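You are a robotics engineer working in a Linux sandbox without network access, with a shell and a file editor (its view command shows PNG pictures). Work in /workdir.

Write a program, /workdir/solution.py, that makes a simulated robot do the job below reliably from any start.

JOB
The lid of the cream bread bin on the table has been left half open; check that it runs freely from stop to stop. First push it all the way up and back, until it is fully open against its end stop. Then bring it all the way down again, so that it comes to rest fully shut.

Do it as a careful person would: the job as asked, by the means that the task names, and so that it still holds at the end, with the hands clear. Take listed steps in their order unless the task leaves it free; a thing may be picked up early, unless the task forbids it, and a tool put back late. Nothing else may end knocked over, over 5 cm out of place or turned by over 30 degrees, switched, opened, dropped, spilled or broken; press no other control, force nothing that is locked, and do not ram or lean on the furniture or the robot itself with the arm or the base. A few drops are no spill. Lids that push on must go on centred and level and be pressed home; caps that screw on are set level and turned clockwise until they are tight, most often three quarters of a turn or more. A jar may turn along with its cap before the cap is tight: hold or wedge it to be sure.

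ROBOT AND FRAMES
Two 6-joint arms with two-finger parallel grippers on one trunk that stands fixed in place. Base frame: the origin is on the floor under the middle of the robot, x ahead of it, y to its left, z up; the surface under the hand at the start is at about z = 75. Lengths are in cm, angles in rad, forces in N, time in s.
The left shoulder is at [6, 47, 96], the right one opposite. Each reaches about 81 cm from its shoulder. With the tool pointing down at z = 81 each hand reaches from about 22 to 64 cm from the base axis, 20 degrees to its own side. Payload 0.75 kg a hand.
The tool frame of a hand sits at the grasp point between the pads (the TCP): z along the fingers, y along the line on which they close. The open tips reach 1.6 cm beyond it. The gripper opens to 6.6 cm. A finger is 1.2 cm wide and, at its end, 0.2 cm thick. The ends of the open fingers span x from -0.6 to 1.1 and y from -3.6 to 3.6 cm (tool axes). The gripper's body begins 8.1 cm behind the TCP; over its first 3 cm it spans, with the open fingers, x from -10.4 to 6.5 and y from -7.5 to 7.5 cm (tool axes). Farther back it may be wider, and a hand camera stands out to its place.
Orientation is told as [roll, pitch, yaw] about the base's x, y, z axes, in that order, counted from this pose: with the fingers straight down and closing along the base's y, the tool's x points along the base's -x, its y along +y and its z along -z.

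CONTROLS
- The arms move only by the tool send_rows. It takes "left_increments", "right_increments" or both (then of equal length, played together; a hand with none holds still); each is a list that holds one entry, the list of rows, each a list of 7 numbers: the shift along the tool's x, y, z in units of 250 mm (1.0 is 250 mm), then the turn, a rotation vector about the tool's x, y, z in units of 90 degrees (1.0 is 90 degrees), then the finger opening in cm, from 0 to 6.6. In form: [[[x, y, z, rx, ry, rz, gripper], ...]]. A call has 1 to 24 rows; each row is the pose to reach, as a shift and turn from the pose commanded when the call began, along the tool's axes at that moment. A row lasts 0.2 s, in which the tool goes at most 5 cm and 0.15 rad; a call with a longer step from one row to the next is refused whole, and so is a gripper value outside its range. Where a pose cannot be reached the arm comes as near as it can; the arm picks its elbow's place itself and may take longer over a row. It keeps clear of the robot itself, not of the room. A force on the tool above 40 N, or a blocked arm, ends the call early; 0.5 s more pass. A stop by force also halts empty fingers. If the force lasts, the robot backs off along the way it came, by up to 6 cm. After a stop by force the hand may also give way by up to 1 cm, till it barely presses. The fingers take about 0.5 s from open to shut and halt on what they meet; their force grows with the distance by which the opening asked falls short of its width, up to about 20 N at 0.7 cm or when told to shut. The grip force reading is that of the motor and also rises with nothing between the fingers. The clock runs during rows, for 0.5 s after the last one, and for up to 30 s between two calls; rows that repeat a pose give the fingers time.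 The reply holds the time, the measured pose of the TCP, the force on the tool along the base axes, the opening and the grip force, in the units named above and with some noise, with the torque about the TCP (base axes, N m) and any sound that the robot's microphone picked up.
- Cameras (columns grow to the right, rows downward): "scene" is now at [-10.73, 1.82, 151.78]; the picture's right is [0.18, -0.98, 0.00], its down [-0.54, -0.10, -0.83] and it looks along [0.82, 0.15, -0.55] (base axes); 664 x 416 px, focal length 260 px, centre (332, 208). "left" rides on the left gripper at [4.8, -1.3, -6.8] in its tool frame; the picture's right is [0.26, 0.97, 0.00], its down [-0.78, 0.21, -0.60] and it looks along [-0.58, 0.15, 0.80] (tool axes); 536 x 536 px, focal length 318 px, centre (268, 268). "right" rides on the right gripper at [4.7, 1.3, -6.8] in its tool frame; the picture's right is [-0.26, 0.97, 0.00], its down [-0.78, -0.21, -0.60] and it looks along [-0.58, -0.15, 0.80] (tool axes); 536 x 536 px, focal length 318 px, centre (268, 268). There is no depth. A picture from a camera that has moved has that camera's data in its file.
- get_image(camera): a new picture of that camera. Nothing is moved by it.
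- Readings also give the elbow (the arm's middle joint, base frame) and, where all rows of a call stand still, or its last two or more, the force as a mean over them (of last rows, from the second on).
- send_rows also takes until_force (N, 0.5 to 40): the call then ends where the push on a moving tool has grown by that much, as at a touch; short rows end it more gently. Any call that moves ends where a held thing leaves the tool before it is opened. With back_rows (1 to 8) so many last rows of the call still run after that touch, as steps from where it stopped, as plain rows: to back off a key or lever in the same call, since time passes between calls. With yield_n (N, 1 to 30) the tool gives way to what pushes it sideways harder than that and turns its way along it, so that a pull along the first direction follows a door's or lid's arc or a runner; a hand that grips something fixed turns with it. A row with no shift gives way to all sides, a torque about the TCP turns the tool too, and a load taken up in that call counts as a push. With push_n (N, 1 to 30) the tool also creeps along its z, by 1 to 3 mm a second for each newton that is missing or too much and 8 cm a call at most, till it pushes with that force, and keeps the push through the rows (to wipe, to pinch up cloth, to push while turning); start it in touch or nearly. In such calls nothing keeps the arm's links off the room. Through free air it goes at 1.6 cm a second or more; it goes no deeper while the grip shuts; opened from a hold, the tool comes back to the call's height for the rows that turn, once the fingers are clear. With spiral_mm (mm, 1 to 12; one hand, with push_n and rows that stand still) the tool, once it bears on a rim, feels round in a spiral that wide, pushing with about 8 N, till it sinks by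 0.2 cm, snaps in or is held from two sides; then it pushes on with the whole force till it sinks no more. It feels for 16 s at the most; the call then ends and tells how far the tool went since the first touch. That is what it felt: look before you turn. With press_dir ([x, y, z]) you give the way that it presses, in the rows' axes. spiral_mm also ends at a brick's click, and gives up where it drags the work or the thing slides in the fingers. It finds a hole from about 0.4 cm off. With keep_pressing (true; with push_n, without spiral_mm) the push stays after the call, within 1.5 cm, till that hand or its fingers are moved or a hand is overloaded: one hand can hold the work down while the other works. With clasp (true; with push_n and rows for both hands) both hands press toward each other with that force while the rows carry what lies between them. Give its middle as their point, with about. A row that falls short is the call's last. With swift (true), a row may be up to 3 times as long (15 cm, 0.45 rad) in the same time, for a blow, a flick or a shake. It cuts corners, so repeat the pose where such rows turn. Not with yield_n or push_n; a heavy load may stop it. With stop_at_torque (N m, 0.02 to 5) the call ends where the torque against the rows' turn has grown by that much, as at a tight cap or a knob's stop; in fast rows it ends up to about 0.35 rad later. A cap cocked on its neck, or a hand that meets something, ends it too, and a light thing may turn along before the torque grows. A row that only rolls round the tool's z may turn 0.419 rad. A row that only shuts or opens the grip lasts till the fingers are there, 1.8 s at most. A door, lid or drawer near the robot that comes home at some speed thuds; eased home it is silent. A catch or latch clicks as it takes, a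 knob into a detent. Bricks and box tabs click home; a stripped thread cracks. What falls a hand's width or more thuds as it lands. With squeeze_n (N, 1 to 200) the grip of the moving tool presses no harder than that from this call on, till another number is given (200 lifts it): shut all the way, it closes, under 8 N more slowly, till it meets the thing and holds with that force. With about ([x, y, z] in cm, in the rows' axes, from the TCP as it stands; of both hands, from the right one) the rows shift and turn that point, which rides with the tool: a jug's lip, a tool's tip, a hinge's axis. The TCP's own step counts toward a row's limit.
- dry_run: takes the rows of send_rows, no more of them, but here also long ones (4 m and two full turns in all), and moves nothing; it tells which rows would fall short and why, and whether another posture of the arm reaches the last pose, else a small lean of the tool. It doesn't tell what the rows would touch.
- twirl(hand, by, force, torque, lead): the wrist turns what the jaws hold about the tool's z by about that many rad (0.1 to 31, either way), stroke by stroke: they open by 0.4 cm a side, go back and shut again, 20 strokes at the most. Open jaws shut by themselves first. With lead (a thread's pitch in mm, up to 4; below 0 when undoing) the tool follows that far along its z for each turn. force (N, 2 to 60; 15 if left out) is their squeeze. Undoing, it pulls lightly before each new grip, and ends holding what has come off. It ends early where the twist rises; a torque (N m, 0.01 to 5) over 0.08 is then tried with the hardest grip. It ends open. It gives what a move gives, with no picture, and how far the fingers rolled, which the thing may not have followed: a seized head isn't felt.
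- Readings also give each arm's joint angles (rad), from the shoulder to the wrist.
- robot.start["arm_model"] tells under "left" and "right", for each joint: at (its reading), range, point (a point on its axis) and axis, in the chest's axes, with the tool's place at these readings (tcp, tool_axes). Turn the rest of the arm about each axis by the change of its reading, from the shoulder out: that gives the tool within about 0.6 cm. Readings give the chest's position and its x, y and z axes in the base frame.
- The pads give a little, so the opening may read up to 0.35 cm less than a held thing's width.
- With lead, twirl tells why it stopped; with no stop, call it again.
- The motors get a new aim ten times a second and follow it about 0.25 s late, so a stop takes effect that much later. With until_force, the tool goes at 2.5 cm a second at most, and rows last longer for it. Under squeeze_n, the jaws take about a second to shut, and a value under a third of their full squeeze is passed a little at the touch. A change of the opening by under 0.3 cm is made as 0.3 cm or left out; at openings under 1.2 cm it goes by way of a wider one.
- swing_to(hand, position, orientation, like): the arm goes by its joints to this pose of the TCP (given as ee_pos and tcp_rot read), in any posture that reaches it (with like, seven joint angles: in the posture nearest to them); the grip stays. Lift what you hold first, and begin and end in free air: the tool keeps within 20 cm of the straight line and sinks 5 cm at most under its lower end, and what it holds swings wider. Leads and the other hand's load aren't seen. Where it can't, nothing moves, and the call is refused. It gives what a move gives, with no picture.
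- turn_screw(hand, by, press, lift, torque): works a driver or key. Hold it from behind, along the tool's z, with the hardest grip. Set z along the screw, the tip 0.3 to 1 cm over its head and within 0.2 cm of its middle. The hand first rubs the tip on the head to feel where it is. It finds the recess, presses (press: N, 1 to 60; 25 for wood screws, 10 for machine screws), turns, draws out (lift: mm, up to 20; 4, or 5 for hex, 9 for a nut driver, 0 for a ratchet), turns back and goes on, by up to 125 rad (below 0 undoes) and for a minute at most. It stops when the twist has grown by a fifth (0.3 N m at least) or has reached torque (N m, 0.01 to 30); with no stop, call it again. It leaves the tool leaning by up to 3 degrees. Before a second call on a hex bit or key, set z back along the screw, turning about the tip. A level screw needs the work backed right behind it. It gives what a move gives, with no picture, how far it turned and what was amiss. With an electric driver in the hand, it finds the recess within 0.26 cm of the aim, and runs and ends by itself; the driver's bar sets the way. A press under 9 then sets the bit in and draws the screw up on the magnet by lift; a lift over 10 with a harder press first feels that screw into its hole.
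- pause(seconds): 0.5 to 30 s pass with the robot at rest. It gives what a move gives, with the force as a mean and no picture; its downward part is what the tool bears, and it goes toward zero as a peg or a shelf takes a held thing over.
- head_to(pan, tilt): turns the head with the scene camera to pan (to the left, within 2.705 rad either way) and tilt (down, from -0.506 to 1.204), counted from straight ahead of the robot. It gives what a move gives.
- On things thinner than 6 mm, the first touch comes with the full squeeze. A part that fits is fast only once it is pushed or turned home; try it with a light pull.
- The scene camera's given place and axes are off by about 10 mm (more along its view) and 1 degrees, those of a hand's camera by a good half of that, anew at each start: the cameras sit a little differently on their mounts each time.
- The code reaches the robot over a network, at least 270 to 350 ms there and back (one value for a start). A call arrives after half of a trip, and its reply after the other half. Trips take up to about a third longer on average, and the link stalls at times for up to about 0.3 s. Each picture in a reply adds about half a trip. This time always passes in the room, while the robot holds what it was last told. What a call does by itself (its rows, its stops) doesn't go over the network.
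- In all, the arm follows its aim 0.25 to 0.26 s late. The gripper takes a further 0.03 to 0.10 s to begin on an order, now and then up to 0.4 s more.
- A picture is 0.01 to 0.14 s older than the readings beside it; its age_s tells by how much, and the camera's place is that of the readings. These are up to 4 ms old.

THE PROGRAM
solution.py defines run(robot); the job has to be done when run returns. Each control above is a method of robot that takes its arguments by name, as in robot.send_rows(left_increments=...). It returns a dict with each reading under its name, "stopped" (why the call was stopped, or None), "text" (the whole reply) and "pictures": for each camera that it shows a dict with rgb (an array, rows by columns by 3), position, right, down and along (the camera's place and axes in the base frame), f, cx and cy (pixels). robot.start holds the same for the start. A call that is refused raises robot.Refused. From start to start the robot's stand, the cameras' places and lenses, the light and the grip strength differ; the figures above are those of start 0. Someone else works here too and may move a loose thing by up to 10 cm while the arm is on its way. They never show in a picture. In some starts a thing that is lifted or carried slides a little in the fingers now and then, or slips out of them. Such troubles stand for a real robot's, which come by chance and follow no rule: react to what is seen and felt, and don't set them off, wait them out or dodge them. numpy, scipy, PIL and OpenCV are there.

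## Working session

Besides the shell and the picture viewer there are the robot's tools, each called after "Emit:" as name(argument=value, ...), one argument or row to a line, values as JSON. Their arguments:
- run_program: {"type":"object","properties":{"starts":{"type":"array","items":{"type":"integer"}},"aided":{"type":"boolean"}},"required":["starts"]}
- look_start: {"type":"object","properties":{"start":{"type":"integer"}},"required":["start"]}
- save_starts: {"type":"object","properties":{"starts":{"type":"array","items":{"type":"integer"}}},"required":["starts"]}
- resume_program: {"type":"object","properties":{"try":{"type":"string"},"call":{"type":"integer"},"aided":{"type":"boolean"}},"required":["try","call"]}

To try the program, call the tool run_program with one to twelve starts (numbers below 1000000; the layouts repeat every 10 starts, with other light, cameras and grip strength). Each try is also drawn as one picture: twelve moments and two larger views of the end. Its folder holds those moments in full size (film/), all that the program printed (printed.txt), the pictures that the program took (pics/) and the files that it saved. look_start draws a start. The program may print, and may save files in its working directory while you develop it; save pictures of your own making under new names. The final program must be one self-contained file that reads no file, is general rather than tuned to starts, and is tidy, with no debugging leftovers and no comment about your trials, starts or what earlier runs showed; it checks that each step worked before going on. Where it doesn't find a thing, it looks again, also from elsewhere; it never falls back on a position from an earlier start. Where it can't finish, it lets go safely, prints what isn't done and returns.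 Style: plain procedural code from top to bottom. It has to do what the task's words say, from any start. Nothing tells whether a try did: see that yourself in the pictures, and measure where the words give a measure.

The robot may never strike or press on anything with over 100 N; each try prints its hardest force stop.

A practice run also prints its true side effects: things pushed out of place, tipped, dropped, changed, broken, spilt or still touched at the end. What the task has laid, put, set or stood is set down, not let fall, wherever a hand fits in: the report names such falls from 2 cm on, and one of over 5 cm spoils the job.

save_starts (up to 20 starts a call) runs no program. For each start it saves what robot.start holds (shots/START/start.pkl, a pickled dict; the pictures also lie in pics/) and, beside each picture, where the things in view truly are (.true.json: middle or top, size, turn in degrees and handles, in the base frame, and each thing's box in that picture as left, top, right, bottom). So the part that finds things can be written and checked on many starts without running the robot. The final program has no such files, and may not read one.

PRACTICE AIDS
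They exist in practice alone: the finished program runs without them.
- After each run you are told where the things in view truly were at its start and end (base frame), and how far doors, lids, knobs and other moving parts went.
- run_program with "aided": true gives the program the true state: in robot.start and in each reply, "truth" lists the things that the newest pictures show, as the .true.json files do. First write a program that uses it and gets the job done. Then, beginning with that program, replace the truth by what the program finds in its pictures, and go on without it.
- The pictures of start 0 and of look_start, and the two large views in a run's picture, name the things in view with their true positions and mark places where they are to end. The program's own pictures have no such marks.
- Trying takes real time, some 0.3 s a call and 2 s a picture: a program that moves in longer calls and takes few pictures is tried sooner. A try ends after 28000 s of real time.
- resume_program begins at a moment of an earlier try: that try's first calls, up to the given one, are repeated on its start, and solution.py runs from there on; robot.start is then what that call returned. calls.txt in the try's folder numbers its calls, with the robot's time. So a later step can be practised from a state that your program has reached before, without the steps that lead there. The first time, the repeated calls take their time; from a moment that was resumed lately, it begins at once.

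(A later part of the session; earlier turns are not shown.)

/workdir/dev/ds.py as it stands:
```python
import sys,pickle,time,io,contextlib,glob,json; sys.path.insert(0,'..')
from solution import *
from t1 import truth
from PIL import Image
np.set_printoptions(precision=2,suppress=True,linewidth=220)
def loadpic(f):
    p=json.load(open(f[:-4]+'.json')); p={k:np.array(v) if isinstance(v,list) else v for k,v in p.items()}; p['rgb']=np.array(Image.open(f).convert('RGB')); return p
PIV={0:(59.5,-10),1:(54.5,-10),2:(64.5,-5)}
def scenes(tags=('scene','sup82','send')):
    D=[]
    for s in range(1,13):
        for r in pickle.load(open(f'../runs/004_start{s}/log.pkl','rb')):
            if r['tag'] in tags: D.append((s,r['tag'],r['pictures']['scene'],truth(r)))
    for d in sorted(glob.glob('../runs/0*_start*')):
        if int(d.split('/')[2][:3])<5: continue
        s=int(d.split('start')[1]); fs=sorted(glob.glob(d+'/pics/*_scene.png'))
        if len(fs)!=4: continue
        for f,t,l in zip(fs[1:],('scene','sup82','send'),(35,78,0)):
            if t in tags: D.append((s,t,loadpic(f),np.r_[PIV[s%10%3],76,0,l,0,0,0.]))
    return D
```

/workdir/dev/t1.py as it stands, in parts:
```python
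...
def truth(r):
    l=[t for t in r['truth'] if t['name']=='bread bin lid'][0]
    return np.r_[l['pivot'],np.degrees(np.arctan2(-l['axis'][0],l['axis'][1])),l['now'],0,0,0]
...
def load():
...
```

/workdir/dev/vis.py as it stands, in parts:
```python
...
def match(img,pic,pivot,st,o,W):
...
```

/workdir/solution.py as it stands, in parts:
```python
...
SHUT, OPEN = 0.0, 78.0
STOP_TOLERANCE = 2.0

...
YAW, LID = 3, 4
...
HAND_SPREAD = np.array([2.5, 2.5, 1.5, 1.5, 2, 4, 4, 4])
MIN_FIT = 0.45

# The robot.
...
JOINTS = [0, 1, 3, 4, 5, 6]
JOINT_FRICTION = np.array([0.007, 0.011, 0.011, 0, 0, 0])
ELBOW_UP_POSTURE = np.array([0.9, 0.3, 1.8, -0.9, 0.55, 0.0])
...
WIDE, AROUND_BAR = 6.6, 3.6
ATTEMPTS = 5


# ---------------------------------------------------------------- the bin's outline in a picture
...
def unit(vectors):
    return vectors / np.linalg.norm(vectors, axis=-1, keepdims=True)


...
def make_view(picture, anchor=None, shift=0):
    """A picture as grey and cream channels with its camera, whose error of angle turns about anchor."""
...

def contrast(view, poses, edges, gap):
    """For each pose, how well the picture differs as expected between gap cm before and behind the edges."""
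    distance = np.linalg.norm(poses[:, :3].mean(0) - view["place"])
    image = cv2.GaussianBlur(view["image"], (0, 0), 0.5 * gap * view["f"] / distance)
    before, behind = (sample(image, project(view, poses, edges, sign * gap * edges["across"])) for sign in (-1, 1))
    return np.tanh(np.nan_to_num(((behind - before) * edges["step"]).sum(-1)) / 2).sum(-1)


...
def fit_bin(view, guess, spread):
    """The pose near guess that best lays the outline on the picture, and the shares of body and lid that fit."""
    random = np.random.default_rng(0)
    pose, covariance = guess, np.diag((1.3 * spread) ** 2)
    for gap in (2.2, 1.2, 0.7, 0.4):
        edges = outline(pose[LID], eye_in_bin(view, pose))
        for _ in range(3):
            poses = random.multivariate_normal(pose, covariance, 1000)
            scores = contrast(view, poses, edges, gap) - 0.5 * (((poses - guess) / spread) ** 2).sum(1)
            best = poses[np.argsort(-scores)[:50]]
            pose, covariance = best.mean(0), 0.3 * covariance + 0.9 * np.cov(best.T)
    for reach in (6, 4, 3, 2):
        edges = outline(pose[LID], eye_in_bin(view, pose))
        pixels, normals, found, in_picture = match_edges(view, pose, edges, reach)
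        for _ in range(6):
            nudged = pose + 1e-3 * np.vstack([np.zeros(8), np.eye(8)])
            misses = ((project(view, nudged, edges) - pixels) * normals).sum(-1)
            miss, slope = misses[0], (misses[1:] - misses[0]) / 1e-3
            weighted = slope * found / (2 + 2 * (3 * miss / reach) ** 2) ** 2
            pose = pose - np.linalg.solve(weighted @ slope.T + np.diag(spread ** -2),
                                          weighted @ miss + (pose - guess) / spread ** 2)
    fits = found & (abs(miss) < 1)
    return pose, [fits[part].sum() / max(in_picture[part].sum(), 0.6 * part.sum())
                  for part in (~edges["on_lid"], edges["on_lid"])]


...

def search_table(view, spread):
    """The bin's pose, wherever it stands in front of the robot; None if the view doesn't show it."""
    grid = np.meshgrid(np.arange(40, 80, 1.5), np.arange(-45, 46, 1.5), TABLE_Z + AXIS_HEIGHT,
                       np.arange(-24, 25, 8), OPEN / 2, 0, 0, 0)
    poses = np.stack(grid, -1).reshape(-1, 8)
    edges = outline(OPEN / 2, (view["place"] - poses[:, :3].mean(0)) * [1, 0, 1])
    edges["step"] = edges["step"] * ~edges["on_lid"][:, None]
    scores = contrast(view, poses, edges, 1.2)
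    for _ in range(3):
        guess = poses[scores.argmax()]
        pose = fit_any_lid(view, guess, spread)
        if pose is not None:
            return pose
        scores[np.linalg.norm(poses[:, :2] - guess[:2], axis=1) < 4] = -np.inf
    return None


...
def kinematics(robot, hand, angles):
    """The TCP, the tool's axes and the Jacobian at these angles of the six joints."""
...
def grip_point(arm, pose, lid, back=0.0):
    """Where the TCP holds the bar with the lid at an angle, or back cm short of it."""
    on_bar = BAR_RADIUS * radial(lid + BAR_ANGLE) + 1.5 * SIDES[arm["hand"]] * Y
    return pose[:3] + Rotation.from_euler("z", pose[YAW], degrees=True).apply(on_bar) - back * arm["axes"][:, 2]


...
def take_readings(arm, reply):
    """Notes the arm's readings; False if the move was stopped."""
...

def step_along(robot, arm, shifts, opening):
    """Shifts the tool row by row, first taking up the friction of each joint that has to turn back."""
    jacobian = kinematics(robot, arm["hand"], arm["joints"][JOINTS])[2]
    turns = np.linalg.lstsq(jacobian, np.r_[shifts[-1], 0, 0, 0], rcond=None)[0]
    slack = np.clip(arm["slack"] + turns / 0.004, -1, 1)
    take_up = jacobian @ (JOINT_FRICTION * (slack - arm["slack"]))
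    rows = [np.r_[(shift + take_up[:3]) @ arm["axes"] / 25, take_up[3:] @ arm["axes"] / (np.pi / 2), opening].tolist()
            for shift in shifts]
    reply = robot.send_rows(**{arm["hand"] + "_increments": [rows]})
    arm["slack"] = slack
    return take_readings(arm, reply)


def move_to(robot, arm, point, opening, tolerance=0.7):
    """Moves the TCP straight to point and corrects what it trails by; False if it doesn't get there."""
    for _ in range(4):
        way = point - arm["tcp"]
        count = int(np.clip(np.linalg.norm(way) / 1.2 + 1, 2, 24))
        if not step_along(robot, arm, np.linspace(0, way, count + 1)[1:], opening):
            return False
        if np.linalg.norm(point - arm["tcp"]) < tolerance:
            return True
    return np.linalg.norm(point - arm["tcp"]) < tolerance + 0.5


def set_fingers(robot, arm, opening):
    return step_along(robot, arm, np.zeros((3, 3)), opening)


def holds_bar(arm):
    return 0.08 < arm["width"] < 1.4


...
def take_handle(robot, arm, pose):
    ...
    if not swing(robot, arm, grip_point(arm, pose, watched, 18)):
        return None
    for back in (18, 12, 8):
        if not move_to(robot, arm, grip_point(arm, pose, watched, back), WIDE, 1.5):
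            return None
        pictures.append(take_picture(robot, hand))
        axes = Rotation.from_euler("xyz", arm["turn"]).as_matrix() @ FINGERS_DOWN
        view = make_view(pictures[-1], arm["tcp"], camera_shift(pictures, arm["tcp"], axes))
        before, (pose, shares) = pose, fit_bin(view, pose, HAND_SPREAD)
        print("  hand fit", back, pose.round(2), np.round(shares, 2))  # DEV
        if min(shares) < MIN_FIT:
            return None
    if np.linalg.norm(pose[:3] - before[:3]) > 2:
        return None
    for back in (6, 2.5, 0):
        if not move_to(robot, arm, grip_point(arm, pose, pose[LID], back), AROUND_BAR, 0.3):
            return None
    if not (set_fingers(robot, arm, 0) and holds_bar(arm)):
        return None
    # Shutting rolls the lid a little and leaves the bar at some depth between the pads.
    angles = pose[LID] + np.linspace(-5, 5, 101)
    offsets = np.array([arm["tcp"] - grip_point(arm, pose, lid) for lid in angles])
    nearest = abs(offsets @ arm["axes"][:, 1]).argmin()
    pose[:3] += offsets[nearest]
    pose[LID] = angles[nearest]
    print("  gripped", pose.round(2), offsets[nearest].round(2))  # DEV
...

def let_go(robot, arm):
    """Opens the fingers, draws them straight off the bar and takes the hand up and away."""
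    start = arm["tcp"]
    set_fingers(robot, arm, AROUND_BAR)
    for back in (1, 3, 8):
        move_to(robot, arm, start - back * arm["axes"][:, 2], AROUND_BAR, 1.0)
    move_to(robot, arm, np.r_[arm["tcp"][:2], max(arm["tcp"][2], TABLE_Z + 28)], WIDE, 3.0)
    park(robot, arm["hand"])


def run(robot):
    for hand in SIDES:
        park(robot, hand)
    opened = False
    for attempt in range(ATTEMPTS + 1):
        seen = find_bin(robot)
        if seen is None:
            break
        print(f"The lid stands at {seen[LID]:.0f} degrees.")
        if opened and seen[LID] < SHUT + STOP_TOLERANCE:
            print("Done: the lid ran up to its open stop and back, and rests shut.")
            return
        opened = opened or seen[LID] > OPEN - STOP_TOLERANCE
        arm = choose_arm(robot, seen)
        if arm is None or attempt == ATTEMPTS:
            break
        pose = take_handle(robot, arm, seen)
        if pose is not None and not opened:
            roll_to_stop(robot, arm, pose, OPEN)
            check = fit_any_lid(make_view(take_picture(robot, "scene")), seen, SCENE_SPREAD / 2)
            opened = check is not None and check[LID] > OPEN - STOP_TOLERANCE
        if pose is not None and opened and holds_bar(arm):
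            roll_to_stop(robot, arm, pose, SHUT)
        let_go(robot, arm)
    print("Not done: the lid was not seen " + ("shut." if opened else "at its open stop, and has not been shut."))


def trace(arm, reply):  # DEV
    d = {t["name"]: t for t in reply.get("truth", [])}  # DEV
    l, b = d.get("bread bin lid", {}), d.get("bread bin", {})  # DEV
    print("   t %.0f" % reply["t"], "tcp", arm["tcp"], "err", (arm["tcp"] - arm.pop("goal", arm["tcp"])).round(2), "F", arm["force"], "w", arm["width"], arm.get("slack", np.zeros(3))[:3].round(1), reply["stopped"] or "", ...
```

View /workdir/pics/a.png

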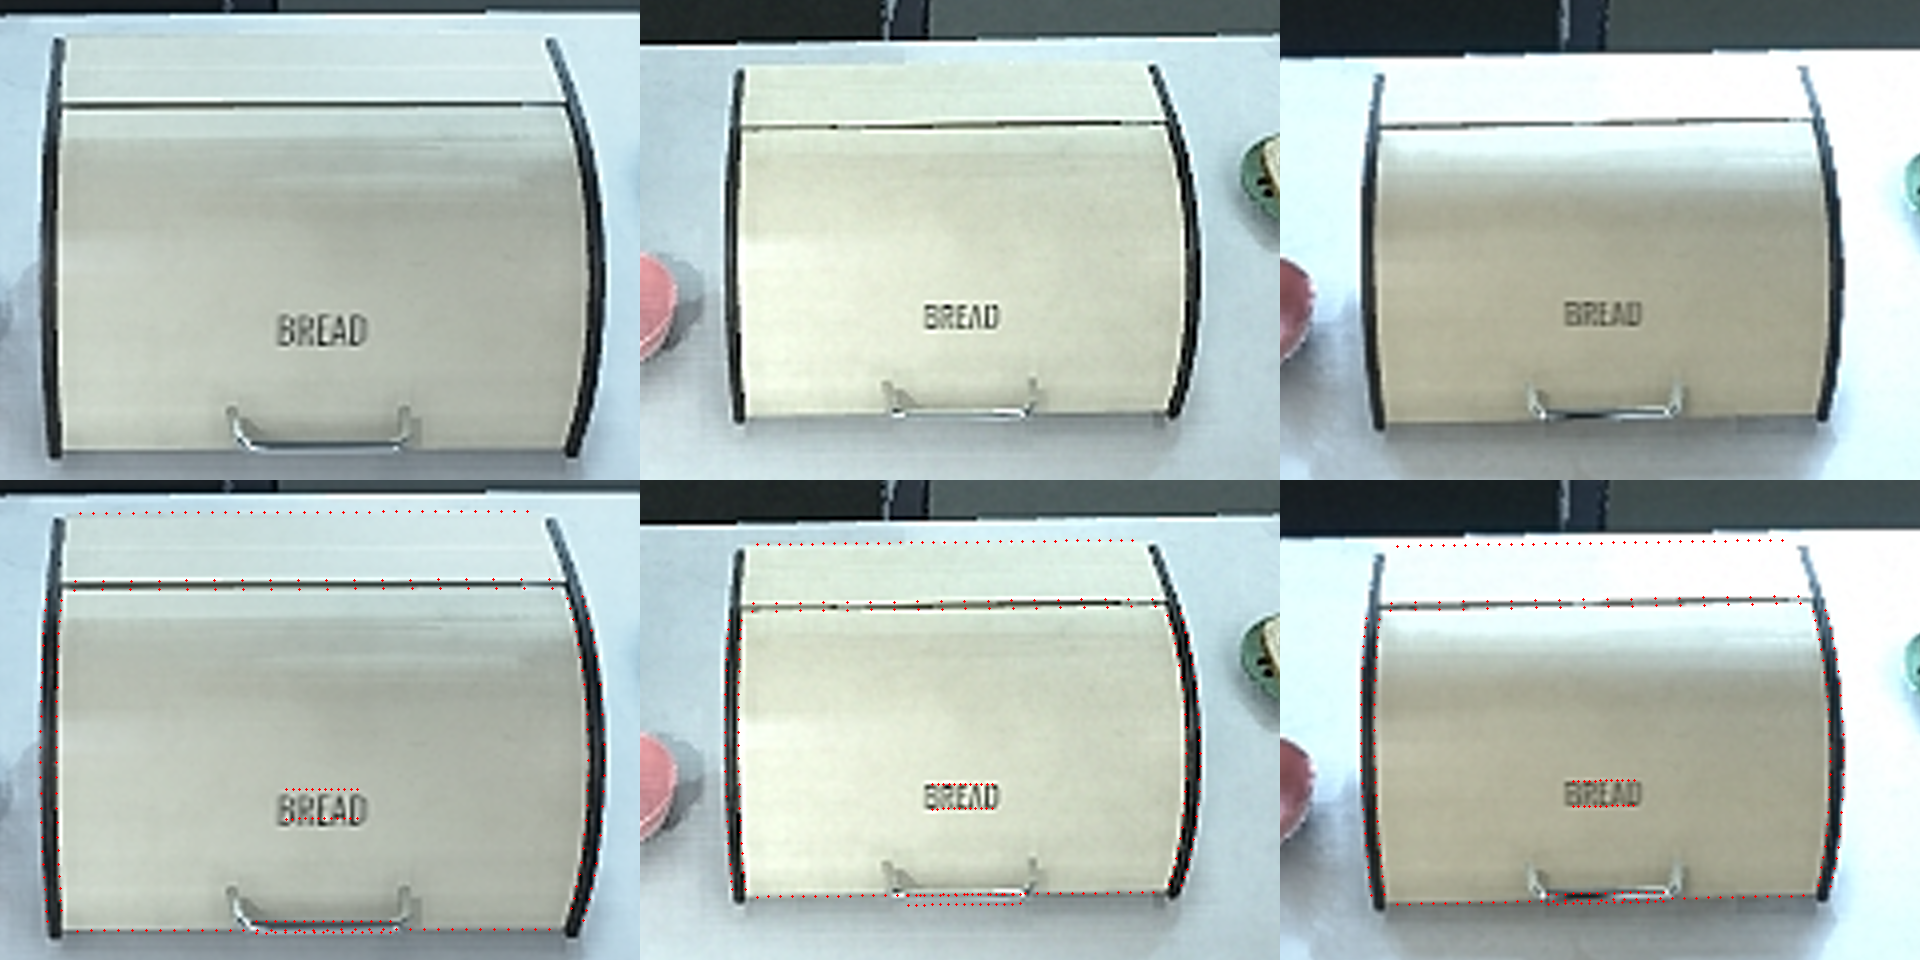

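```bash
cd /workdir; python - <<'E'
s=open('solution.py').read()
def rep(a,b):
    global s
    assert s.count(a)==1,a
    s=s.replace(a,b)
def between(a,b,new):
    global s
    i=s.index(a); j=s.index(b,i); s=s[:i]+new+s[j:]
rep('MIN_FIT = 0.45\n','MIN_BODY_SHARE, MIN_LID_SCORE = 0.45, 14\n')
rep('STOP_TOLERANCE = 2.0','STOP_TOLERANCE = 1.5')
rep('[0.007, 0.011, 0.011, 0, 0, 0]','[0.007, 0.012, 0.011, 0, 0, 0]')
rep('''def contrast(view, poses, edges, gap):
    """For each pose, how well the picture differs as expected between gap cm before and behind the edges."""''',
'''def contrast(view, poses, edges, gap):
    """For each pose and point, from -1 to 1, how well the picture changes as expected over gap cm to either side."""''')
rep('''.sum(-1)) / 2).sum(-1)''','''.sum(-1)) / 2)''')
rep('scores = contrast(view, poses, edges, gap) - 0.5','scores = contrast(view, poses, edges, gap).sum(1) - 0.5')
rep('''    edges["step"] = edges["step"] * ~edges["on_lid"][:, None]
    scores = contrast(view, poses, edges, 1.2)
''','''    scores = contrast(view, poses, edges, 1.2) @ ~edges["on_lid"]
''')
rep('''picture, and the shares of body and lid that fit."""''','''picture, and a score for its lid: 0 if it fits badly."""''')
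between('    fits = found & (abs(miss) < 1)','def search_table','''    body = ~edges["on_lid"]
    body_share = (body & found & (abs(miss) < 1)).sum() / max((body & in_picture).sum(), 0.6 * body.sum())
    lid_score = contrast(view, pose[None], edges, 0.5)[0] @ edges["on_lid"]
    good = body_share > MIN_BODY_SHARE and lid_score > MIN_LID_SCORE and SHUT - 4 < pose[LID] < OPEN + 5
    NOTES.append("%.1f:%.2f/%.0f" % (pose[LID], body_share, lid_score))  # DEV
    return pose, lid_score * good


def fit_any_lid(view, guess, spread):
    """The bin's pose near guess with the lid at whatever angle; None if nothing fits."""
    fits = [fit_bin(view, np.r_[guess[:LID], lid, 0, 0, 0], spread) for lid in np.linspace(SHUT, OPEN, 7)]
    print("  fit", *NOTES[-7:])  # DEV
    pose, score = max(fits, key=lambda fit: fit[1])
    return pose if score else None


''')
rep('ATTEMPTS = 5\n','ATTEMPTS = 5\nNOTES = []; np.set_printoptions(precision=2, suppress=True, linewidth=200)  # DEV\n')
rep('''        before, (pose, shares) = pose, fit_bin(view, pose, HAND_SPREAD)
        print("  hand fit", back, pose.round(2), np.round(shares, 2))  # DEV
        if min(shares) < MIN_FIT:
''','''        before, (pose, score) = pose, fit_bin(view, pose, HAND_SPREAD)
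        print("  hand fit", back, pose.round(2), NOTES[-1])  # DEV
        if not score:
''')
between('def step_along','def move_to','''def send_shifts(robot, arm, shifts, opening, take_up=np.zeros(6)):
    """Shifts the tool row by row (base axes, cm), with a further shift and turn take_up in every row."""
    rows = [np.r_[(shift + take_up[:3]) @ arm["axes"] / 25, take_up[3:] @ arm["axes"] / (np.pi / 2), opening].tolist()
            for shift in shifts]
    return take_readings(arm, robot.send_rows(**{arm["hand"] + "_increments": [rows]}))


def step_along(robot, arm, shifts, opening):
    """Like send_shifts, but first takes up the friction of each joint that has to turn back."""
    jacobian = kinematics(robot, arm["hand"], arm["joints"][JOINTS])[2]
    turns = np.linalg.lstsq(jacobian, np.r_[shifts[-1], 0, 0, 0], rcond=None)[0]
    before, arm["slack"] = arm["slack"], np.clip(arm["slack"] + turns / 0.004, -1, 1)
    return send_shifts(robot, arm, shifts, opening, jacobian @ (JOINT_FRICTION * (arm["slack"] - before)))


''')
rep('return step_along(robot, arm, np.zeros((3, 3)), opening)','return send_shifts(robot, arm, np.zeros((3, 3)), opening)')
between('    if not (set_fingers(robot, arm, 0) and holds_bar(arm)):','def let_go','''    return pose if set_fingers(robot, arm, 0) and holds_bar(arm) else None


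def held_angle(arm, pose):
    """The lid's angle as the holding hand has it; None if the hand has lost the bar or left its arc."""
    angles = np.arange(SHUT - 15, OPEN + 15, 0.1)
    gaps = np.linalg.norm(grip_point(arm, pose, angles) - arm["tcp"], axis=1)
    print("  lid %.1f gap %.2f" % (angles[gaps.argmin()], gaps.min()), end="")  # DEV
    return angles[gaps.argmin()] if holds_bar(arm) and gaps.min() < 2.5 else None


def roll(robot, arm, pose, degrees):
    """Rolls the held lid on by so many degrees. Its new angle, or None if that went wrong."""
    points = grip_point(arm, pose, pose[LID] + np.linspace(0, degrees, 4))
    lid = held_angle(arm, pose) if step_along(robot, arm, points[1:] - points[0], 0) else None
    pose[LID] = pose[LID] if lid is None else lid
    return lid


def roll_to_stop(robot, arm, pose, stop):
    """Takes the held lid along its arc, then feels for the stop in small steps. True once it has borne on it."""
    way, overrun = (1, 5) if stop == OPEN else (-1, 9)
    # The feeling needs a run-up in which the joints' friction has settled.
    while way * (stop - pose[LID]) < 10:
        if roll(robot, arm, pose, -4 * way) is None:
            return False
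    pushes = []
    for _ in range(60):
        left = way * (stop - pose[LID])
        if roll(robot, arm, pose, way * np.clip(left - 4, 1, 4)) is None or left < -overrun:
            return False
        forward = way * unit(grip_point(arm, pose, stop + 1) - grip_point(arm, pose, stop))
        pushes.append(-arm["force"] @ forward)
        print(" push %.1f" % pushes[-1], end="")  # DEV
        if way * (stop - pose[LID]) < 2 and pushes[-1] - min(pushes[-4:]) > 5:
            return send_shifts(robot, arm, [-0.6 * forward], 0)
    return False


''')
rep('''        if pose is not None and opened and holds_bar(arm):
''','''        if pose is not None and opened and holds_bar(arm):
            # A light load from above keeps the loose bin from being drawn along.
            send_shifts(robot, arm, [-0.4 * Z], 0)
''')
rep('''"err", (arm["tcp"] - arm.pop("goal", arm["tcp"])).round(2), ''','')
open('solution.py','w').write(s)
E
cd dev; cat > p3.py <<'E'
from ds import *
import solution
rng=np.random.default_rng(int(sys.argv[1]))
for s in map(int,sys.argv[1:]):
    L=pickle.load(open(f'../runs/004_start{s}/log.pkl','rb'))
    for r in L:
        if r['tag'] not in ('pre20','pre11','near'): continue
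        p=r['pictures']['right']; v=make_view(p,p['position']+8.4*p['along']); tr=truth(r)
        p0,sh0=fit_bin(v,tr,HAND_SPREAD); out=[NOTES[-1]]
        for d in (3,7,10,10,12,14):
            a=rng.uniform(0,6.28); g=tr+np.r_[d*np.cos(a),d*np.sin(a),np.zeros(6)]
            p1,sh=fit_bin(v,g,HAND_SPREAD); e=np.linalg.norm(p1[:3]-p0[:3])
            out.append('%d:%s'%(d,'ok' if e<1.5 else '%.1f[%s]%s'%(e,NOTES[-1],'ACCEPTED' if sh else '')))
        print(s,r['tag'],' '.join(out),flush=True)
E
(OMP_NUM_THREADS=1 python p3.py 1 2 3 4 5 6 > /tmp/a.txt & OMP_NUM_THREADS=1 python p3.py 7 8 9 10 11 12 > /tmp/b.txt; wait); cat /tmp/a.txt /tmp/b.txt | sort -k2,2 -s
```

```text
1 near 35.1:0.63/62 3:ok 7:ok 10:ok 10:ok 12:ok 14:16.3[35.9:0.09/12]
2 near 35.4:0.65/62 3:ok 7:ok 10:ok 10:ok 12:11.5[36.3:0.03/1] 14:ok
3 near 35.3:0.63/61 3:ok 7:ok 10:ok 10:ok 12:7.2[34.8:0.17/39] 14:15.8[34.8:0.05/5]
4 near 35.3:0.62/57 3:6.2[35.1:0.06/5] 7:ok 10:ok 10:ok 12:12.6[34.1:0.08/15] 14:8.9[36.2:0.09/19]
5 near 35.1:0.61/60 3:ok 7:ok 10:ok 10:ok 12:ok 14:7.9[35.4:0.20/36]
6 near 35.1:0.55/61 3:ok 7:ok 10:ok 10:2.4[35.6:0.38/54] 12:8.7[35.6:0.11/12] 14:12.6[34.4:0.23/22]
7 near 35.1:0.65/60 3:ok 7:ok 10:ok 10:8.3[35.5:0.05/14] 12:ok 14:ok
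8 near 35.3:0.67/63 3:ok 7:4.8[35.6:0.01/4] 10:ok 10:7.5[34.6:0.05/13] 12:ok 14:11.2[33.9:0.04/23]
9 near 35.2:0.64/62 3:ok 7:ok 10:ok 10:ok 12:16.4[35.2:0.20/31] 14:9.4[35.3:0.05/25]
10 near 35.5:0.59/61 3:ok 7:ok 10:ok 10:ok 12:ok 14:10.3[35.9:0.13/31]
11 near 35.0:0.78/59 3:ok 7:ok 10:8.6[36.3:0.10/14] 10:7.1[38.1:0.12/27] 12:7.4[38.3:0.05/24] 14:14.0[34.9:0.39/22]
12 near 35.2:0.63/60 3:ok 7:ok 10:ok 10:8.2[35.7:0.10/8] 12:8.9[34.7:0.18/9] 14:ok
1 pre11 34.8:0.85/64 3:ok 7:ok 10:ok 10:ok 12:ok 14:16.0[34.1:0.13/11]
2 pre11 35.1:0.87/64 3:ok 7:ok 10:ok 10:ok 12:ok 14:ok
3 pre11 35.0:0.85/65 3:ok 7:ok 10:ok 10:ok 12:ok 14:ok
4 pre11 35.0:0.87/64 3:ok 7:ok 10:ok 10:ok 12:ok 14:12.8[35.1:0.50/27]ACCEPTED
5 pre11 34.8:0.85/64 3:ok 7:ok 10:ok 10:ok 12:ok 14:ok
6 pre11 34.8:0.84/64 3:ok 7:ok 10:ok 10:ok 12:ok 14:15.3[34.9:0.18/8]
7 pre11 34.9:0.90/61 3:ok 7:ok 10:ok 10:ok 12:11.8[34.9:0.49/23]ACCEPTED 14:14.2[34.9:0.50/22]ACCEPTED
8 pre11 35.0:0.83/65 3:ok 7:ok 10:ok 10:ok 12:ok 14:17.6[33.0:0.20/3]
9 pre11 34.8:0.90/65 3:ok 7:ok 10:ok 10:ok 12:ok 14:16.9[33.4:0.20/4]
10 pre11 35.1:0.85/60 3:ok 7:ok 10:ok 10:ok 12:ok 14:14.0[35.1:0.47/21]ACCEPTED
11 pre11 34.9:0.84/61 3:ok 7:ok 10:ok 10:ok 12:ok 14:ok
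12 pre11 35.0:0.85/65 3:ok 7:ok 10:ok 10:ok 12:ok 14:ok
1 pre20 35.0:0.88/70 3:ok 7:ok 10:ok 10:ok 12:ok 14:ok
2 pre20 35.2:0.87/68 3:ok 7:ok 10:ok 10:ok 12:ok 14:ok
3 pre20 35.1:0.88/69 3:ok 7:ok 10:ok 10:ok 12:ok 14:1.6[35.0:0.86/68]ACCEPTED
4 pre20 35.1:0.89/68 3:ok 7:ok 10:ok 10:ok 12:ok 14:9.7[36.4:0.14/24]
5 pre20 35.0:0.94/71 3:ok 7:ok 10:ok 10:ok 12:ok 14:ok
6 pre20 34.9:0.89/68 3:ok 7:ok 10:ok 10:ok 12:1.7[34.8:0.90/69]ACCEPTED 14:ok
7 pre20 35.1:0.91/66 3:ok 7:ok 10:ok 10:ok 12:ok 14:ok
8 pre20 35.0:0.90/69 3:ok 7:ok 10:ok 10:ok 12:ok 14:ok
9 pre20 35.0:0.89/70 3:ok 7:ok 10:ok 10:ok 12:ok 14:ok
10 pre20 35.2:0.89/66 3:ok 7:ok 10:ok 10:ok 12:ok 14:ok
11 pre20 35.1:0.89/67 3:ok 7:ok 10:ok 10:ok 12:ok 14:ok
12 pre20 35.3:0.86/68 3:ok 7:ok 10:ok 10:ok 12:1.6[35.3:0.86/69]ACCEPTED 14:1.7[35.2:0.85/67]ACCEPTED
```

```bash
cd /workdir; python - <<'E'
s=open('solution.py').read()
def rep(a,b):
    global s
    assert s.count(a)==1,a
    s=s.replace(a,b)
def between(a,b,new):
    global s
    i=s.index(a); j=s.index(b,i); s=s[:i]+new+s[j:]
rep('MIN_BODY_SHARE, MIN_LID_SCORE = 0.45, 14','MIN_BODY_SHARE, MIN_LID_SCORE = 0.55, 14')
between('def held_angle','def let_go','''def roll(robot, arm, pose, degrees):
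    """Rolls the held lid on by so many degrees and notes its angle in pose. False if the hand has lost it."""
    points = grip_point(arm, pose, pose[LID] + np.linspace(0, degrees, 4))
    moved = step_along(robot, arm, points[1:] - points[0], 0)
    angles = np.arange(SHUT - 15, OPEN + 15, 0.1)
    gaps = np.linalg.norm(grip_point(arm, pose, angles) - arm["tcp"], axis=1)
    pose[LID] = angles[gaps.argmin()]
    print("  lid %.1f gap %.2f" % (angles[gaps.argmin()], gaps.min()), end="")  # DEV
    return moved and holds_bar(arm) and gaps.min() < 2.5


def roll_to(robot, arm, pose, goal):
    """Rolls the held lid to about this angle. False if it doesn't follow."""
    way = np.sign(goal - pose[LID])
    for _ in range(30):
        if way * (goal - pose[LID]) < 1:
            return True
        if not roll(robot, arm, pose, np.clip(goal - pose[LID], -4, 4)):
            return False
    return False


def roll_to_stop(robot, arm, pose, stop):
    """Takes the held lid along its arc, then feels for the stop degree by degree. True once it has borne on it."""
    way, overrun = (1, 5) if stop == OPEN else (-1, 10)
    # The joints' friction shows in the force, so it has to settle in a run-up before the feeling begins.
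    if way * (stop - pose[LID]) < 12 and not roll_to(robot, arm, pose, stop - 14 * way):
        return False
    if not roll_to(robot, arm, pose, stop - 6 * way):
        return False
    forward = way * unit(grip_point(arm, pose, stop + 1) - grip_point(arm, pose, stop))
    pushes = [-arm["force"] @ forward]
    for _ in range(round(way * (stop - pose[LID])) + overrun):
        if not roll(robot, arm, pose, way):
            return False
        pushes.append(-arm["force"] @ forward)
        print(" push %.1f" % pushes[-1], end="")  # DEV
        if len(pushes) > 4 and min(pushes[-2:]) - np.median(pushes[-5:-2]) > 3:
            return send_shifts(robot, arm, [-0.7 * forward], 0)
    return False


''')
open('solution.py','w').write(s)
E
cat > dev/sm.py <<'E'
import sys,glob,re
for d in sorted(glob.glob('/workdir/runs/%s_start*'%sys.argv[1])):
    t=open(d+'/printed.txt').read(); print('=====',d.split('/')[-1])
    for l in t.split('\n'):
        if re.match(r'\s*(lid|t) ',l):
            m=re.match(r'\s*(?:lid (\S+) gap (\S+))?(?: push (\S+))?\s+t (\d+) tcp (\[.*?\]) F (\[.*?\]) w (\S+) (\[.*?\])(.*?)\| (.*)',l)
            if len(sys.argv)>2 or not m: print(l[:210])
            elif m.group(9).strip(): print(l[:210])
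        else: print(l[:210])
    print('push',' '.join('%s:%s'%(a,b) for a,b in re.findall(r'lid (\S+) gap \S+ push (\S+)',t)))
    print('maxgap',max(map(float,re.findall(r'gap (\d+\.\d+)',t)),default=0),'w',min(map(float,re.findall(r' w (\S+)',t))))
    pv=re.findall(r'(\[\d+\.\d, -?\d+\.\d, \d+\.\d\]) (\S+) (\S+)',t); o=[]
    for p in pv:
        if not o or o[-1]!=p: o.append(p)
    if o: print('pivot',o[0],o[-1],'maxz',max(eval(p[0])[2] for p in o),'tilt',set(p[2] for p in o))
E
```

```text
(no output)
```

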